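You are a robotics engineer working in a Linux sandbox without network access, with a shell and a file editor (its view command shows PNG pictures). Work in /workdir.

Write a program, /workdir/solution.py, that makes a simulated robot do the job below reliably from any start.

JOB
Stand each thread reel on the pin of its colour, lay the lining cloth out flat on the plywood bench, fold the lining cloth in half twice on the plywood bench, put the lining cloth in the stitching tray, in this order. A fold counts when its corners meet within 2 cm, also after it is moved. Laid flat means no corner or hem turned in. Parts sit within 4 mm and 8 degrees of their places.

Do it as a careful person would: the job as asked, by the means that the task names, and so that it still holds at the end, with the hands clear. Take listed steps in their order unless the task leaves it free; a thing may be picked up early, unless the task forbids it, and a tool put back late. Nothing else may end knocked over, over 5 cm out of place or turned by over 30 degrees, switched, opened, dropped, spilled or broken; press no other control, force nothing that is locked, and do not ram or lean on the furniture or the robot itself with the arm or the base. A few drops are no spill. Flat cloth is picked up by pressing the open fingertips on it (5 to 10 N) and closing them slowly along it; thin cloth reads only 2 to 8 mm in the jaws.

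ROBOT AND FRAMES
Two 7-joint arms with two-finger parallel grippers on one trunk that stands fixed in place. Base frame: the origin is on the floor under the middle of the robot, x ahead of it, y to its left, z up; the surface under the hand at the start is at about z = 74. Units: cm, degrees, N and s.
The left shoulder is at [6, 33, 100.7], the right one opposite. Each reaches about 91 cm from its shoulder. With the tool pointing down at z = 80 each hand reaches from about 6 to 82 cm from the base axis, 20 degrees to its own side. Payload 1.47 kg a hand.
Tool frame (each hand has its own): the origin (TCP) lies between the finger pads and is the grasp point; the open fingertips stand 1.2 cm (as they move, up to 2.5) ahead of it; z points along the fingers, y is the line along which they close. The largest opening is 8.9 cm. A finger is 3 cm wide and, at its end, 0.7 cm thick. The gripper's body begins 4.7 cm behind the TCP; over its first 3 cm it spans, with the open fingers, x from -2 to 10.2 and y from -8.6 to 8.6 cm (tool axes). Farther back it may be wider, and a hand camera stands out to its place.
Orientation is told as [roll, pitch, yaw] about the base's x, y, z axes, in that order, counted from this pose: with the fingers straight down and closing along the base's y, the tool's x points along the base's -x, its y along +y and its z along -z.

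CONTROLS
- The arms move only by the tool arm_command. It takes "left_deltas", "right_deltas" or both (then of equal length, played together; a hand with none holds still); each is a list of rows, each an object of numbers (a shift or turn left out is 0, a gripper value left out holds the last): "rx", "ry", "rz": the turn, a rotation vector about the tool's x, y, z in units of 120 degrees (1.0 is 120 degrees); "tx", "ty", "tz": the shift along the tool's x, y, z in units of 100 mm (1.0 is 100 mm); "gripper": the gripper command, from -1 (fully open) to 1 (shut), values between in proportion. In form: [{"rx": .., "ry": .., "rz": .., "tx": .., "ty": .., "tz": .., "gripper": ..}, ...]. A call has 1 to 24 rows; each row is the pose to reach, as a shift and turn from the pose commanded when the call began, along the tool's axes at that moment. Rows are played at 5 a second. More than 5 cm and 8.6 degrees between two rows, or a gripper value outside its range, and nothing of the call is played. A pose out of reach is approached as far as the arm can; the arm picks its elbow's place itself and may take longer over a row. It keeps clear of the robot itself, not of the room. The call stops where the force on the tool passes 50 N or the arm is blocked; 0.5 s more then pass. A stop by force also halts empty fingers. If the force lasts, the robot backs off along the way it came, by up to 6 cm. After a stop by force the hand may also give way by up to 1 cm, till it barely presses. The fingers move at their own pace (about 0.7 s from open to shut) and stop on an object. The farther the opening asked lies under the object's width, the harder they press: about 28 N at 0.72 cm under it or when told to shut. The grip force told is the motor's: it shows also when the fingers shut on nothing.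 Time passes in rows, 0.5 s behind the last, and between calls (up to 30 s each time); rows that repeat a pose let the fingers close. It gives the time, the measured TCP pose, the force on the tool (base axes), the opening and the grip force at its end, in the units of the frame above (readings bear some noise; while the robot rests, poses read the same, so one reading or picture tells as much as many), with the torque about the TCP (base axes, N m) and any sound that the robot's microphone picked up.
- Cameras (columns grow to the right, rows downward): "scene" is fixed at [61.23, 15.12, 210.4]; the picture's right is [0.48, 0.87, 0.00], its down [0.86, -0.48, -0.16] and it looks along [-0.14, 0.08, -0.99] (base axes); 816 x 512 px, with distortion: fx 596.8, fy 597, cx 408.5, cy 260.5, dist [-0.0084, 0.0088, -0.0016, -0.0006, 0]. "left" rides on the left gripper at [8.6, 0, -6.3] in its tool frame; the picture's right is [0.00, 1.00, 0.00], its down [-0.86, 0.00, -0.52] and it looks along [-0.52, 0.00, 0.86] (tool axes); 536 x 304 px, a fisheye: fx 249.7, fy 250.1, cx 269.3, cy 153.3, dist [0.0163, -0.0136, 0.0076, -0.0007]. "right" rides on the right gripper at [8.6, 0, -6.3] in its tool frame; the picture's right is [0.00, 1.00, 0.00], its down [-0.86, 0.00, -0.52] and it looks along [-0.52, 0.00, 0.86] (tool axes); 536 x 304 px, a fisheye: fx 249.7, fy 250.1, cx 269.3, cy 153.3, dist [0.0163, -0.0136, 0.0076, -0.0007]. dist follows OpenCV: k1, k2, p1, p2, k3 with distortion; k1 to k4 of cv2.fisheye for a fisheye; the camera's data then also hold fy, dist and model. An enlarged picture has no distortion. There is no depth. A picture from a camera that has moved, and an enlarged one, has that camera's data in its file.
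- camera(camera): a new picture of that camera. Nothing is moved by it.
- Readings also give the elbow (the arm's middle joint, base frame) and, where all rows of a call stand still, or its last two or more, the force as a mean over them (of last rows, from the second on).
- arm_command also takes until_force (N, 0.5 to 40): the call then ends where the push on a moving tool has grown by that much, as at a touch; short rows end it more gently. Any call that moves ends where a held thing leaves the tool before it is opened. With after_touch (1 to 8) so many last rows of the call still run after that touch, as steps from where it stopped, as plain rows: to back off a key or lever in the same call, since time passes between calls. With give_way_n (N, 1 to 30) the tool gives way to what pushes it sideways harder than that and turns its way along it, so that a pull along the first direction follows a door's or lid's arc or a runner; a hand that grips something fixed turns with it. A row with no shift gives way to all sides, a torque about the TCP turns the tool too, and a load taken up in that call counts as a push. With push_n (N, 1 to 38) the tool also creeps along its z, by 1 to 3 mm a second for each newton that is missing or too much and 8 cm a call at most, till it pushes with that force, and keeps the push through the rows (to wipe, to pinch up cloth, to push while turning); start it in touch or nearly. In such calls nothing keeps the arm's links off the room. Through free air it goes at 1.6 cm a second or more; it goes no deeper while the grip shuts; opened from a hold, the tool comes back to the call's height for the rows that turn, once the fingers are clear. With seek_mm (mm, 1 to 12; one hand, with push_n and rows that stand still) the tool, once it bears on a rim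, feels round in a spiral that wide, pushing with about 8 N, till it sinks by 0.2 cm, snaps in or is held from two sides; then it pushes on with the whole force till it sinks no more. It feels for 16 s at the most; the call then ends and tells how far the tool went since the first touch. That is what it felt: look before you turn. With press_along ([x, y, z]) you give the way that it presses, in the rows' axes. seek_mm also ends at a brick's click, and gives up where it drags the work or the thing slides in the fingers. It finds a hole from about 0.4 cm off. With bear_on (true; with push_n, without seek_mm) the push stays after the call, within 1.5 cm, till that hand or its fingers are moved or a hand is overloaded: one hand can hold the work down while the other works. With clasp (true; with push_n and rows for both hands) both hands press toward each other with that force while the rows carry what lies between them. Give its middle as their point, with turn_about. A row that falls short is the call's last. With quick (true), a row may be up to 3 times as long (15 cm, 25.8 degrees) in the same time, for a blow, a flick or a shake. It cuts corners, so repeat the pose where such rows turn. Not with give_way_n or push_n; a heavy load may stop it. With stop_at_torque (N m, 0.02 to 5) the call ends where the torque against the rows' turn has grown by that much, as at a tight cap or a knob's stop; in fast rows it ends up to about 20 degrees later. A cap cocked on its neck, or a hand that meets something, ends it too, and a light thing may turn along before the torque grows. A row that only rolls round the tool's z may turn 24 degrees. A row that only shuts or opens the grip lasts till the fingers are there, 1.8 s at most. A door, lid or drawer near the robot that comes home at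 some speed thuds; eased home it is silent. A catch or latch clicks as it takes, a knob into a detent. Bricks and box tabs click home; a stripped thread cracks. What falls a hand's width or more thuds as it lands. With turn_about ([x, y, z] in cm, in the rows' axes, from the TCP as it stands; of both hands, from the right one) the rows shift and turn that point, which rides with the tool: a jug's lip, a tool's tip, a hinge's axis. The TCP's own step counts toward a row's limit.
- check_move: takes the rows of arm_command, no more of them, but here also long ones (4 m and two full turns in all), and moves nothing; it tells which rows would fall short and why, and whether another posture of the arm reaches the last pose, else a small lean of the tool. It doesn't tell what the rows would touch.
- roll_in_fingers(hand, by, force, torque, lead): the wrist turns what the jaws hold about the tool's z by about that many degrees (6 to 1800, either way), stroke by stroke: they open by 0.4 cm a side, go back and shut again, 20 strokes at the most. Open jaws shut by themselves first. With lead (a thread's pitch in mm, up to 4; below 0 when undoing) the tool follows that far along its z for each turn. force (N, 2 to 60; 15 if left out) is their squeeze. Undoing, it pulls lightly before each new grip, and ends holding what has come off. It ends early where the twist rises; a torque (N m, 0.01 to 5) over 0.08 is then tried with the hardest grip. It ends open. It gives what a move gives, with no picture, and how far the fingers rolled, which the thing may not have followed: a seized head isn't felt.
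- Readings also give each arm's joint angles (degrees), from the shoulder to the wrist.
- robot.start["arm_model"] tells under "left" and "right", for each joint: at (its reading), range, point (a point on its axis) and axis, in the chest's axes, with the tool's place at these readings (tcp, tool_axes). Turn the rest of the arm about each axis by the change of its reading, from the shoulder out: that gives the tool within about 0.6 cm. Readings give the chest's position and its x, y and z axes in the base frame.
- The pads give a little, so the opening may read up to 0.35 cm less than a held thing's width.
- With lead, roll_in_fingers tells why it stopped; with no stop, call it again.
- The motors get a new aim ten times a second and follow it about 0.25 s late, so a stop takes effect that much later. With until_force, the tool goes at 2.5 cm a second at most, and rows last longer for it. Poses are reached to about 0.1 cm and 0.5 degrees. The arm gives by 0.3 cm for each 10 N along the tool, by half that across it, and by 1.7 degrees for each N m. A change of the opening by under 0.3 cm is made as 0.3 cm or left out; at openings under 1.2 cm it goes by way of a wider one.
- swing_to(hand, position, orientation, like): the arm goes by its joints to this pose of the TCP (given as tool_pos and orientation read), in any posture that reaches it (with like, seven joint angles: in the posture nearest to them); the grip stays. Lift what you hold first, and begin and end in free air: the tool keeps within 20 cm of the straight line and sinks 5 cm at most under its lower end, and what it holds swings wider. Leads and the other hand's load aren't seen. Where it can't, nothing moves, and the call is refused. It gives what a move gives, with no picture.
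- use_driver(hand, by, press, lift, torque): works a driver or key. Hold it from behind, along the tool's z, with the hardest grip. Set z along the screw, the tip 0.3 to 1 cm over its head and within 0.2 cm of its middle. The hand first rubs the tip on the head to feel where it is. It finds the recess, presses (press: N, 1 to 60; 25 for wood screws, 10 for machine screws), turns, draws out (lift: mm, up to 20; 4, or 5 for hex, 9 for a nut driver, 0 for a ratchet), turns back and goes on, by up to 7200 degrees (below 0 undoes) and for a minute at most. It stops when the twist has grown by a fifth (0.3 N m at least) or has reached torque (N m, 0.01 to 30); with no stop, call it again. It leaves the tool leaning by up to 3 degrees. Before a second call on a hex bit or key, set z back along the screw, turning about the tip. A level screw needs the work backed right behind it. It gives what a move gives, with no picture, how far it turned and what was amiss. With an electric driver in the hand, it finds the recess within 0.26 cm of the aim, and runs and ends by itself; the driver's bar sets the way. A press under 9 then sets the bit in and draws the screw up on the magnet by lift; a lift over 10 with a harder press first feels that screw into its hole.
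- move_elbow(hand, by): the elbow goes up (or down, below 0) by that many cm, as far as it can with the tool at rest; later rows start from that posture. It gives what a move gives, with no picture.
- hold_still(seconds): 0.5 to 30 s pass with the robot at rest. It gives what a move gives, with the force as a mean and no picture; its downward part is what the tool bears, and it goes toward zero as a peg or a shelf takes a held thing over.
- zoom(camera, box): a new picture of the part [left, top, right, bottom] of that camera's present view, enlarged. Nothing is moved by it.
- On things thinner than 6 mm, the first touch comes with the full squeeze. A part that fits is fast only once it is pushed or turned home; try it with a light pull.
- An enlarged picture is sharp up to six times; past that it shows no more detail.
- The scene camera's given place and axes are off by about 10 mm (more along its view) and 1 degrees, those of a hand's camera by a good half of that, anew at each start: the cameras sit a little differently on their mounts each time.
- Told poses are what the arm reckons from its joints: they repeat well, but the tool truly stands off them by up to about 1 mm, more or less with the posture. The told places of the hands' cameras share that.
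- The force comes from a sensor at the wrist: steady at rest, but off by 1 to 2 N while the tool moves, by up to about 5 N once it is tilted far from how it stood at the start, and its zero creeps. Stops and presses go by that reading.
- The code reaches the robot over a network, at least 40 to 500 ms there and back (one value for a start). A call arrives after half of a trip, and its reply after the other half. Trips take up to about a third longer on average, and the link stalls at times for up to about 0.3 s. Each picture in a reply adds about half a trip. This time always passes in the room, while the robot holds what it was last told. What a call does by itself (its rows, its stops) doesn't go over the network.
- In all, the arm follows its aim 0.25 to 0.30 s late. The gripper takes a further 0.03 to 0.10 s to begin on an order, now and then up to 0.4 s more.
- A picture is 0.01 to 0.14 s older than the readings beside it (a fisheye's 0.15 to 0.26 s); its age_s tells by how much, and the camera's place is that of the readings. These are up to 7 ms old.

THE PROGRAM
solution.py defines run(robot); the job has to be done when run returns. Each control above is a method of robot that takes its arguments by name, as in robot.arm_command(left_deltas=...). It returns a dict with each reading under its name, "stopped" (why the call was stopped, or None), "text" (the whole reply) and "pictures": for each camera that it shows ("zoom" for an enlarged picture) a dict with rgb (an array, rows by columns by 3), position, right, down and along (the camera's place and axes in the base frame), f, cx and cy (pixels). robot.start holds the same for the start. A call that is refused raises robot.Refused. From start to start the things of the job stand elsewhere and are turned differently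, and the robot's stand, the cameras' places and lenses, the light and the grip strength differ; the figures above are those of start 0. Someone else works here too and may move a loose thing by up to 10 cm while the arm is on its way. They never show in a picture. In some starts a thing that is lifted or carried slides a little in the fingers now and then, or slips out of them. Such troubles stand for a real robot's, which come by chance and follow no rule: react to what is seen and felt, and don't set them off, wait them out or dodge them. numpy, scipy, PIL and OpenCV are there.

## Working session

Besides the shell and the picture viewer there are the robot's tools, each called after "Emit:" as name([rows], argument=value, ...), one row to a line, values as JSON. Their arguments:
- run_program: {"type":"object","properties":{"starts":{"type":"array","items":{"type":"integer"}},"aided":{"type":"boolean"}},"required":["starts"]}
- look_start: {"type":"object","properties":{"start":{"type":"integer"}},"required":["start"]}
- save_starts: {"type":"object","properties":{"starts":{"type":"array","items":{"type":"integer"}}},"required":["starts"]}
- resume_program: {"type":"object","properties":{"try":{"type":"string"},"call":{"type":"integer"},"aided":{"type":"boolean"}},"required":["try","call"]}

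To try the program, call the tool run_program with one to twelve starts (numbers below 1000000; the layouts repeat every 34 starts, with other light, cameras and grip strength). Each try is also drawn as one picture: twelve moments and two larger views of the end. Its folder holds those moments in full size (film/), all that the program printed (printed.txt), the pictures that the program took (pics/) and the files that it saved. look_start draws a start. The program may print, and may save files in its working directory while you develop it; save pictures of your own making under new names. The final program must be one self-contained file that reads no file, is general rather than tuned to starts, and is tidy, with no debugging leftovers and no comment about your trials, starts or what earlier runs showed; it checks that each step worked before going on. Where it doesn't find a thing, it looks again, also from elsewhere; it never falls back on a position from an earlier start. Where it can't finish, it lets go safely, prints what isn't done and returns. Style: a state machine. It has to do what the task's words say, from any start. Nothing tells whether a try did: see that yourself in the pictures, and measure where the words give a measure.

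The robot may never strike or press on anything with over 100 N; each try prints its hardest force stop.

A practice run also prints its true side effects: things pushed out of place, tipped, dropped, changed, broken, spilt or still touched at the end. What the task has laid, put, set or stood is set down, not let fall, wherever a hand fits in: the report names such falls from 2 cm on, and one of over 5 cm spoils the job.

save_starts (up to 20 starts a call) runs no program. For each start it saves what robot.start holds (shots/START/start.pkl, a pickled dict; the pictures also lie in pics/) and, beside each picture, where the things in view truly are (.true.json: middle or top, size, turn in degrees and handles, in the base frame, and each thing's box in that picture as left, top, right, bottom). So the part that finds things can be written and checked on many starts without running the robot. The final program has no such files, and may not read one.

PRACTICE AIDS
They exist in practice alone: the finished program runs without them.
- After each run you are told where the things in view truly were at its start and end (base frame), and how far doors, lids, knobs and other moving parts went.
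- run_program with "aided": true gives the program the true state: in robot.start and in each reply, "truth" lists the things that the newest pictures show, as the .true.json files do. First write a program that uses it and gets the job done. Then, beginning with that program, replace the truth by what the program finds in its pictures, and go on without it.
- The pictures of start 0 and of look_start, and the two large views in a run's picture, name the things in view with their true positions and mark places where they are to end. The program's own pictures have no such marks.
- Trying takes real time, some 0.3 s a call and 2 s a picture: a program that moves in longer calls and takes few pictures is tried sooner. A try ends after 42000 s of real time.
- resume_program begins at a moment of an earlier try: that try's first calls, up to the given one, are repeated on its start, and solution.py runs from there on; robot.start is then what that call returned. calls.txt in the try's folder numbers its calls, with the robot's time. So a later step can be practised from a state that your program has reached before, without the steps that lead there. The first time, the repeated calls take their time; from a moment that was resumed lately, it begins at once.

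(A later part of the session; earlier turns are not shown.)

Emit:
run_program(starts=[1,2,3,6,9,10,11,13,16,17,19,20], aided=true)

```text
start 1: the program ran to its end; ended at 612 s after 231 calls; force stops 1, the hardest at 59 N; side effects: lining is still touched; picture: runs/014_start1/film.png
truly, at the start (base frame, cm): stitching tray middle [49.8, -31.4, 76.7], turned 142.0 degrees; thread reel middle [60.0, 44.4, 76.8], turned 102.0 degrees; thread reel middle [37.0, 21.7, 76.8], turned 14.0 degrees; thread reel middle [39.5, 40.7, 77.7], turned -90.0 degrees; thread reel middle [45.7, 40.7, 77.7], turned -90.0 degrees; thread reel middle [28.6, 26.9, 76.8], turned -53.0 degrees; lining cloth middle [42.3, 7.8, 76.5], its own corners [[47.6, 14.5, 75.9], [52.7, 5.0, 77.3], [40.4, -3.3, 74.1], [28.0, 16.1, 74.1]], 26% lying open; plywood bench top [59.5, 0.7, 74.0], turned -90.0 degrees; stitching tray top [51.9, -28.6, 74.5], turned 142.0 degrees; reel board middle [39.5, 40.7, 74.4], turned -90.0 degrees
truly, at the end (base frame, cm): stitching tray middle [49.8, -31.4, 76.7], turned 142.0 degrees; thread reel middle [60.0, 44.4, 76.8], turned 102.0 degrees; thread reel middle [57.9, 51.0, 76.8], turned 113.0 degrees; thread reel middle [39.5, 40.8, 77.7], turned -90.0 degrees; thread reel middle [45.7, 40.7, 77.7], turned -90.0 degrees; thread reel middle [51.8, 51.0, 76.8], turned 103.0 degrees; lining cloth middle [49.9, 13.2, 74.8], its own corners [[35.5, 32.8, 81.1], [62.4, 32.2, 74.1], [63.3, -6.7, 74.1], [35.4, -1.9, 77.2]], 82% lying open; plywood bench top [59.5, 0.7, 74.0], turned -90.0 degrees; stitching tray top [51.9, -28.6, 74.5], turned 142.0 degrees; reel board middle [39.5, 40.8, 74.4], turned -90.0 degrees
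WATCHDOG

start 2: the program ran to its end; ended at 683 s after 251 calls; force stops 1, the hardest at 54 N; side effects: lining is still touched; picture: runs/014_start2/film.png
truly, at the start (base frame, cm): stitching tray middle [63.2, -34.2, 76.7], turned -149.0 degrees; thread reel middle [64.3, 15.7, 76.8], turned 73.0 degrees; thread reel middle [58.1, 17.5, 76.8], turned -144.0 degrees; thread reel middle [45.5, 34.2, 77.7], turned -97.0 degrees; thread reel middle [51.6, 33.4, 77.7], turned -97.0 degrees; thread reel middle [53.7, 48.8, 76.8], turned -70.0 degrees; lining cloth middle [48.6, 7.0, 76.3], its own corners [[53.9, 9.9, 74.1], [57.2, -1.1, 75.0], [39.8, -0.8, 74.0], [42.4, 18.3, 74.1]], 25% lying open; plywood bench top [64.5, -4.3, 74.0], turned -90.0 degrees; stitching tray top [61.4, -31.2, 74.5], turned -149.0 degrees; reel board middle [45.5, 34.2, 74.4], turned -97.0 degrees
truly, at the end (base frame, cm): stitching tray middle [63.2, -34.2, 76.7], turned -149.0 degrees; thread reel middle [45.9, 44.5, 76.8], turned 105.0 degrees; thread reel middle [58.1, 44.5, 76.8], turned -129.0 degrees; thread reel middle [45.5, 34.2, 77.7], turned -97.0 degrees; thread reel middle [51.6, 33.4, 77.7], turned -97.0 degrees; thread reel middle [53.7, 48.8, 76.8], turned -70.0 degrees; lining cloth middle [56.6, 6.5, 107.3], its own corners [[55.1, 25.0, 120.4], [56.1, 24.9, 90.3], [57.2, -8.4, 90.1], [55.5, -5.1, 120.2]], 15% lying open; plywood bench top [64.5, -4.3, 74.0], turned -90.0 degrees; stitching tray top [61.4, -31.2, 74.5], turned -149.0 degrees
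WATCHDOG

start 3: the program ran to its end; ended at 611 s after 239 calls; force stops 0; side effects: none; picture: runs/014_start3/film.png
truly, at the start (base frame, cm): stitching tray middle [56.2, -29.0, 76.7], turned 22.0 degrees; thread reel middle [29.5, 23.7, 76.8], turned 135.0 degrees; thread reel middle [64.6, 22.4, 76.8], turned -96.0 degrees; thread reel middle [39.1, 39.3, 77.7], turned -90.0 degrees; thread reel middle [45.3, 39.3, 77.7], turned -90.0 degrees; thread reel middle [36.3, 47.6, 76.8], turned -124.0 degrees; lining cloth middle [44.7, 10.7, 76.1], its own corners [[48.8, 16.4, 74.1], [55.4, 6.2, 74.1], [41.4, 0.8, 74.4], [31.6, 22.2, 74.1]], 30% lying open; plywood bench top [59.5, 0.7, 74.0], turned -90.0 degrees; stitching tray top [57.5, -32.2, 74.5], turned 22.0 degrees; reel board middle [39.1, 39.3, 74.4], turned -90.0 degrees
truly, at the end (base frame, cm): stitching tray middle [56.3, -29.1, 76.7], turned 21.0 degrees; thread reel middle [58.2, 49.0, 76.8], turned 39.0 degrees; thread reel middle [52.0, 49.1, 76.8], turned -66.0 degrees; thread reel middle [39.1, 39.3, 77.7], turned -90.0 degrees; thread reel middle [45.3, 39.3, 77.7], turned -90.0 degrees; thread reel middle [36.3, 47.6, 76.8], turned -124.0 degrees; lining cloth middle [43.9, 12.7, 74.1], its own corners [[30.7, -7.3, 74.1], [22.3, 26.1, 74.1], [63.1, 32.8, 74.1], [65.8, -4.2, 74.1]], 91% lying open; plywood bench top [59.5, 0.7, 74.0], turned -90.0 degrees; stitching tray top [57.6, -32.4, 74.5], turned 21.0 degrees; reel board middle [39.1, 39.3, 74.4], turned -90.0 degrees
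WATCHDOG

start 6: the program ran to its end; ended at 627 s after 226 calls; force stops 0; side effects: none; picture: runs/014_start6/film.png
truly, at the start (base frame, cm): stitching tray middle [41.4, -35.4, 76.7], turned -172.0 degrees; thread reel middle [61.2, 23.2, 76.8], turned -102.0 degrees; thread reel middle [52.4, 27.7, 76.8], turned -162.0 degrees; thread reel middle [37.9, 41.6, 77.7], turned -85.0 degrees; thread reel middle [44.1, 42.1, 77.7], turned -85.0 degrees; thread reel middle [45.0, 23.8, 76.8], turned 101.0 degrees; lining cloth middle [40.9, 5.5, 76.2], its own corners [[45.0, 9.3, 74.0], [49.2, -7.5, 74.1], [37.7, -7.0, 74.1], [30.3, 13.6, 74.1]], 30% lying open; plywood bench top [59.5, 0.7, 74.0], turned -90.0 degrees; stitching tray top [40.9, -32.0, 74.5], turned -172.0 degrees; reel board middle [37.9, 41.6, 74.4], turned -85.0 degrees
truly, at the end (base frame, cm): stitching tray middle [41.4, -35.4, 76.7], turned -172.0 degrees; thread reel middle [63.9, 51.0, 76.8], turned -76.0 degrees; thread reel middle [58.0, 51.1, 76.8], turned -138.0 degrees; thread reel middle [37.9, 41.6, 77.7], turned -85.0 degrees; thread reel middle [44.1, 42.1, 77.7], turned -85.0 degrees; thread reel middle [52.0, 50.9, 76.8], turned 134.0 degrees; lining cloth middle [52.7, 12.4, 74.3], its own corners [[67.2, -6.7, 74.1], [36.6, -6.8, 74.1], [37.4, 32.6, 74.1], [68.7, 28.1, 74.1]], 86% lying open; plywood bench top [59.5, 0.7, 74.0], turned -90.0 degrees; stitching tray top [40.9, -32.0, 74.5], turned -172.0 degrees; reel board middle [37.9, 41.6, 74.4], turned -85.0 degrees
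WATCHDOG

start 9: the program ran to its end; ended at 524 s after 159 calls; force stops 0; side effects: lining is still touched; picture: runs/014_start9/film.png
truly, at the start (base frame, cm): stitching tray middle [55.5, -36.1, 76.7], turned 106.0 degrees; thread reel middle [40.3, 48.7, 76.8], turned 136.0 degrees; thread reel middle [60.4, 38.8, 76.8], turned 157.0 degrees; thread reel middle [43.8, 34.9, 77.7], turned -94.0 degrees; thread reel middle [50.0, 34.4, 77.7], turned -94.0 degrees; thread reel middle [37.8, 26.0, 76.8], turned 85.0 degrees; lining cloth middle [52.6, 5.1, 76.2], its own corners [[56.8, 11.5, 74.1], [63.7, 3.3, 74.8], [47.3, -6.2, 74.1], [41.2, 14.5, 74.1]], 27% lying open; plywood bench top [64.5, -4.3, 74.0], turned -90.0 degrees; stitching tray top [58.9, -35.1, 74.5], turned 106.0 degrees; reel board middle [43.8, 34.9, 74.4], turned -94.0 degrees
truly, at the end (base frame, cm): stitching tray middle [55.5, -36.1, 76.7], turned 106.0 degrees; thread reel middle [40.3, 48.7, 76.8], turned 136.0 degrees; thread reel middle [60.4, 38.8, 76.8], turned 157.0 degrees; thread reel middle [43.8, 34.9, 77.7], turned -94.0 degrees; thread reel middle [50.0, 34.4, 77.7], turned -94.0 degrees; thread reel middle [57.9, 45.6, 76.8], turned 111.0 degrees; lining cloth middle [54.4, 5.5, 75.9], its own corners [[55.0, 31.8, 76.3], [54.0, 18.4, 74.1], [53.9, -2.6, 75.1], [51.8, -6.4, 74.6]], 24% lying open; plywood bench top [64.5, -4.3, 74.0], turned -90.0 degrees; stitching tray top [58.9, -35.1, 74.5], turned 106.0 degrees; reel board middle [43.8, 34.9, 74.4], turned -94.0 degrees
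WATCHDOG

start 10: the program ran to its end; ended at 520 s after 173 calls; force stops 2, the hardest at 78 N; side effects: none; picture: runs/014_start10/film.png
truly, at the start (base frame, cm): stitching tray middle [53.4, -29.0, 76.7], turned -71.0 degrees; thread reel middle [32.6, 40.7, 77.7], turned -40.0 degrees; thread reel middle [65.8, 20.1, 76.8], turned 164.0 degrees; thread reel middle [40.7, 43.2, 77.7], turned -100.0 degrees; thread reel middle [46.8, 42.1, 77.7], turned -100.0 degrees; thread reel middle [50.6, 25.6, 76.8], turned -79.0 degrees; lining cloth middle [45.4, 6.7, 76.1], its own corners [[51.3, 12.8, 74.1], [56.0, 2.3, 74.1], [42.2, -4.9, 74.1], [33.3, 17.3, 74.1]], 28% lying open; plywood bench top [59.5, 0.7, 74.0], turned -90.0 degrees; stitching tray top [50.1, -30.1, 74.5], turned -71.0 degrees; reel board middle [40.7, 43.2, 74.4], turned -100.0 degrees
truly, at the end (base frame, cm): stitching tray middle [53.4, -29.0, 76.7], turned -71.0 degrees; thread reel middle [32.6, 40.7, 77.7], turned -40.0 degrees; thread reel middle [58.3, 53.1, 76.8], turned -162.0 degrees; thread reel middle [40.7, 43.2, 77.7], turned -100.0 degrees; thread reel middle [46.8, 42.1, 77.7], turned -100.0 degrees; thread reel middle [52.0, 53.0, 76.8], turned -46.0 degrees; lining cloth middle [45.2, 14.6, 74.3], its own corners [[64.5, 34.8, 74.1], [30.9, 34.8, 74.1], [30.5, -5.7, 74.1], [56.2, -0.8, 74.1]], 82% lying open; plywood bench top [59.5, 0.7, 74.0], turned -90.0 degrees; stitching tray top [50.1, -30.1, 74.5], turned -71.0 degrees; reel board middle [40.7, 43.2, 74.4], turned -100.0 degrees
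WATCHDOG

start 11: the program ran to its end; ended at 498 s after 176 calls; force stops 2, the hardest at 96 N; side effects: lining is still touched; picture: runs/014_start11/film.png
truly, at the start (base frame, cm): stitching tray middle [53.1, -27.9, 76.7], turned -147.0 degrees; thread reel middle [45.3, 28.4, 76.8], turned 161.0 degrees; thread reel middle [70.3, 36.6, 76.8], turned -82.0 degrees; thread reel middle [38.6, 42.3, 77.7], turned -91.0 degrees; thread reel middle [44.8, 42.2, 77.7], turned -91.0 degrees; thread reel middle [38.7, 26.2, 76.8], turned -64.0 degrees; lining cloth middle [47.5, 8.3, 76.1], its own corners [[52.2, 13.2, 74.1], [58.3, 3.0, 74.1], [42.3, -0.6, 74.1], [34.3, 18.5, 74.1]], 30% lying open; plywood bench top [59.5, 0.7, 74.0], turned -90.0 degrees; stitching tray top [51.2, -25.0, 74.5], turned -147.0 degrees; reel board middle [38.6, 42.3, 74.4], turned -91.0 degrees
truly, at the end (base frame, cm): stitching tray middle [53.1, -27.9, 76.7], turned -147.0 degrees; thread reel middle [46.0, 52.5, 76.8], turned 178.0 degrees; thread reel middle [58.2, 52.5, 76.8], turned -65.0 degrees; thread reel middle [38.6, 42.3, 77.7], turned -91.0 degrees; thread reel middle [44.8, 42.2, 77.7], turned -91.0 degrees; thread reel middle [52.2, 52.6, 76.8], turned -30.0 degrees; lining cloth middle [38.5, 16.2, 76.3], its own corners [[51.4, 28.9, 74.1], [44.7, 37.2, 74.8], [41.3, 14.1, 77.4], [37.3, 2.7, 78.1]], 28% lying open; plywood bench top [59.5, 0.7, 74.0], turned -90.0 degrees; stitching tray top [51.2, -25.0, 74.5], turned -147.0 degrees; reel board middle [38.6, 42.3, 74.4], turned -91.0 degrees
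WATCHDOG

start 13: the program ran to its end; ended at 643 s after 253 calls; force stops 0; side effects: none; picture: runs/014_start13/film.png
truly, at the start (base frame, cm): stitching tray middle [56.1, -23.8, 76.7], turned -84.0 degrees; thread reel middle [45.4, 55.4, 76.8], turned -98.0 degrees; thread reel middle [53.4, 29.1, 76.8], turned -127.0 degrees; thread reel middle [46.7, 44.2, 77.7], turned -91.0 degrees; thread reel middle [52.9, 44.1, 77.7], turned -91.0 degrees; thread reel middle [33.0, 28.0, 76.8], turned 43.0 degrees; lining cloth middle [50.4, 11.6, 76.1], its own corners [[56.4, 17.8, 74.1], [61.0, 7.3, 74.1], [47.2, 0.1, 74.1], [38.3, 22.3, 74.1]], 28% lying open; plywood bench top [64.5, 5.7, 74.0], turned -90.0 degrees; stitching tray top [52.7, -24.1, 74.5], turned -84.0 degrees; reel board middle [46.7, 44.2, 74.4], turned -91.0 degrees
truly, at the end (base frame, cm): stitching tray middle [56.1, -23.8, 76.7], turned -84.0 degrees; thread reel middle [45.4, 55.4, 76.8], turned -98.0 degrees; thread reel middle [58.2, 54.1, 76.8], turned -99.0 degrees; thread reel middle [46.7, 44.2, 77.7], turned -91.0 degrees; thread reel middle [52.9, 44.1, 77.7], turned -91.0 degrees; thread reel middle [52.1, 54.0, 76.8], turned 79.0 degrees; lining cloth middle [46.3, 12.9, 74.1], its own corners [[30.0, -5.5, 74.1], [32.2, 31.7, 74.1], [67.8, 30.7, 74.6], [63.8, -2.3, 74.1]], 89% lying open; plywood bench top [64.5, 5.7, 74.0], turned -90.0 degrees; stitching tray top [52.7, -24.1, 74.5], turned -84.0 degrees
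WATCHDOG

start 16: the program ran to its end; ended at 522 s after 297 calls; force stops 2, the hardest at 60 N; side effects: lining on the floor; picture: runs/014_start16/film.png
truly, at the start (base frame, cm): stitching tray middle [60.2, -31.7, 76.7], turned 52.0 degrees; thread reel middle [30.5, 18.9, 76.8], turned 131.0 degrees; thread reel middle [52.1, 28.1, 76.8], turned -127.0 degrees; thread reel middle [45.3, 37.1, 77.7], turned -93.0 degrees; thread reel middle [51.5, 36.8, 77.7], turned -93.0 degrees; thread reel middle [56.7, 16.7, 76.8], turned 38.0 degrees; lining cloth middle [45.2, 1.7, 76.5], its own corners [[49.3, 5.8, 74.1], [55.1, -4.2, 74.1], [38.0, -8.0, 74.1], [39.7, 13.0, 74.1]], 26% lying open; plywood bench top [64.5, -4.3, 74.0], turned -90.0 degrees; stitching tray top [63.0, -33.8, 74.5], turned 52.0 degrees; reel board middle [45.3, 37.1, 74.4], turned -93.0 degrees
truly, at the end (base frame, cm): stitching tray middle [60.2, -31.7, 76.7], turned 52.0 degrees; thread reel middle [46.1, 47.0, 76.8], turned -105.0 degrees; thread reel middle [52.0, 47.0, 76.8], turned 47.0 degrees; thread reel middle [45.3, 37.1, 77.7], turned -93.0 degrees; thread reel middle [51.5, 36.8, 77.7], turned -93.0 degrees; thread reel middle [58.0, 46.9, 76.8], turned 72.0 degrees; lining cloth middle [23.8, -45.1, 1.3], its own corners [[20.9, -56.0, 4.9], [27.1, -23.2, 1.6], [11.9, -58.1, 0.1], [36.3, -54.8, 1.2]], 33% lying open; plywood bench top [64.5, -4.3, 74.0], turned -90.0 degrees; stitching tray top [63.0, -33.8, 74.5], turned 52.0 degrees; reel board middle [45.3, 37.1, 74.4], turned -93.0 degrees

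start 17: the program ran to its end; ended at 676 s after 257 calls; force stops 0; side effects: lining is still touched; picture: runs/014_start17/film.png
truly, at the start (base frame, cm): stitching tray middle [50.4, -32.1, 76.7], turned -171.0 degrees; thread reel middle [57.1, 49.3, 76.8], turned -2.0 degrees; thread reel middle [31.7, 15.2, 76.8], turned -76.0 degrees; thread reel middle [44.5, 35.7, 77.7], turned -90.0 degrees; thread reel middle [50.7, 35.7, 77.7], turned -90.0 degrees; thread reel middle [42.0, 20.4, 76.8], turned -146.0 degrees; lining cloth middle [46.7, 6.9, 76.3], its own corners [[51.5, 10.1, 74.0], [54.6, 0.8, 76.6], [39.7, 0.0, 74.1], [43.7, 19.3, 76.5]], 25% lying open; plywood bench top [64.5, -4.3, 74.0], turned -90.0 degrees; stitching tray top [49.8, -28.6, 74.5], turned -171.0 degrees; reel board middle [44.5, 35.7, 74.4], turned -90.0 degrees
truly, at the end (base frame, cm): stitching tray middle [50.4, -32.1, 76.7], turned -171.0 degrees; thread reel middle [57.1, 49.3, 76.8], turned -2.0 degrees; thread reel middle [52.1, 46.0, 76.8], turned 127.0 degrees; thread reel middle [44.5, 35.7, 77.7], turned -90.0 degrees; thread reel middle [50.7, 35.7, 77.7], turned -90.0 degrees; thread reel middle [63.9, 46.0, 76.8], turned 156.0 degrees; lining cloth middle [54.1, 13.5, 104.2], its own corners [[55.4, 31.1, 83.7], [55.1, -0.9, 83.4], [53.5, -2.3, 118.9], [51.2, 22.2, 117.2]], 10% lying open; plywood bench top [64.5, -4.3, 74.0], turned -90.0 degrees; stitching tray top [49.8, -28.6, 74.5], turned -171.0 degrees
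WATCHDOG

start 19: the program ran to its end; ended at 665 s after 281 calls; force stops 1, the hardest at 54 N; side effects: lining is still touched; picture: runs/014_start19/film.png
truly, at the start (base frame, cm): stitching tray middle [56.2, -28.1, 76.7], turned -158.0 degrees; thread reel middle [72.3, 36.4, 76.8], turned -172.0 degrees; thread reel middle [37.9, 36.4, 76.8], turned -149.0 degrees; thread reel middle [47.1, 46.5, 77.7], turned -90.0 degrees; thread reel middle [53.3, 46.5, 77.7], turned -90.0 degrees; thread reel middle [60.7, 38.5, 76.8], turned 6.0 degrees; lining cloth middle [52.6, 15.9, 76.3], its own corners [[57.1, 17.6, 74.0], [59.9, 7.5, 74.1], [42.7, 5.4, 74.1], [46.0, 27.7, 74.1]], 30% lying open; plywood bench top [64.5, 5.7, 74.0], turned -90.0 degrees; stitching tray top [54.9, -24.9, 74.5], turned -158.0 degrees; reel board middle [47.1, 46.5, 74.4], turned -90.0 degrees
truly, at the end (base frame, cm): stitching tray middle [56.2, -28.1, 76.7], turned -158.0 degrees; thread reel middle [64.2, 57.0, 76.8], turned -167.0 degrees; thread reel middle [58.1, 57.1, 76.8], turned -13.0 degrees; thread reel middle [47.1, 46.5, 77.7], turned -90.0 degrees; thread reel middle [53.3, 46.5, 77.7], turned -90.0 degrees; thread reel middle [49.7, 60.4, 75.4], turned 36.0 degrees; lining cloth middle [54.6, 19.6, 74.2], its own corners [[73.4, 2.6, 74.1], [38.7, 4.3, 75.8], [39.2, 39.7, 74.1], [67.7, 35.1, 74.1]], 87% lying open; plywood bench top [64.5, 5.7, 74.0], turned -90.0 degrees; stitching tray top [54.9, -24.9, 74.5], turned -158.0 degrees; reel board middle [47.1, 46.5, 74.4], turned -90.0 degrees
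WATCHDOG

start 20: the program ran to its end; ended at 621 s after 210 calls; force stops 0; side effects: lining is still touched; picture: runs/014_start20/film.png
truly, at the start (base frame, cm): stitching tray middle [53.5, -31.5, 76.7], turned -107.0 degrees; thread reel middle [48.2, 25.4, 76.8], turned 66.0 degrees; thread reel middle [65.4, 40.9, 76.8], turned 28.0 degrees; thread reel middle [46.1, 39.0, 77.7], turned -103.0 degrees; thread reel middle [52.1, 37.6, 77.7], turned -103.0 degrees; thread reel middle [55.7, 26.3, 76.8], turned 60.0 degrees; lining cloth middle [50.4, 6.6, 76.1], its own corners [[56.4, 12.8, 74.1], [61.0, 2.3, 74.1], [47.2, -4.9, 74.1], [38.3, 17.3, 74.1]], 28% lying open; plywood bench top [64.5, 0.7, 74.0], turned -90.0 degrees; stitching tray top [50.1, -30.4, 74.5], turned -107.0 degrees; reel board middle [46.1, 39.0, 74.4], turned -103.0 degrees
truly, at the end (base frame, cm): stitching tray middle [53.7, -32.0, 76.7], turned -107.0 degrees; thread reel middle [57.7, 49.4, 76.8], turned 92.0 degrees; thread reel middle [65.4, 40.9, 76.8], turned 28.0 degrees; thread reel middle [46.1, 39.0, 77.7], turned -103.0 degrees; thread reel middle [52.1, 37.6, 77.7], turned -103.0 degrees; thread reel middle [51.7, 49.3, 76.8], turned 88.0 degrees; lining cloth middle [54.3, 11.2, 74.9], its own corners [[75.6, -6.4, 74.1], [72.6, 29.8, 74.1], [39.0, 28.4, 77.6], [38.7, -9.0, 75.5]], 84% lying open; plywood bench top [64.5, 0.7, 74.0], turned -90.0 degrees; stitching tray top [50.3, -31.0, 74.5], turned -107.0 degrees; reel board middle [46.1, 39.0, 74.4], turned -103.0 degrees
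WATCHDOG
```

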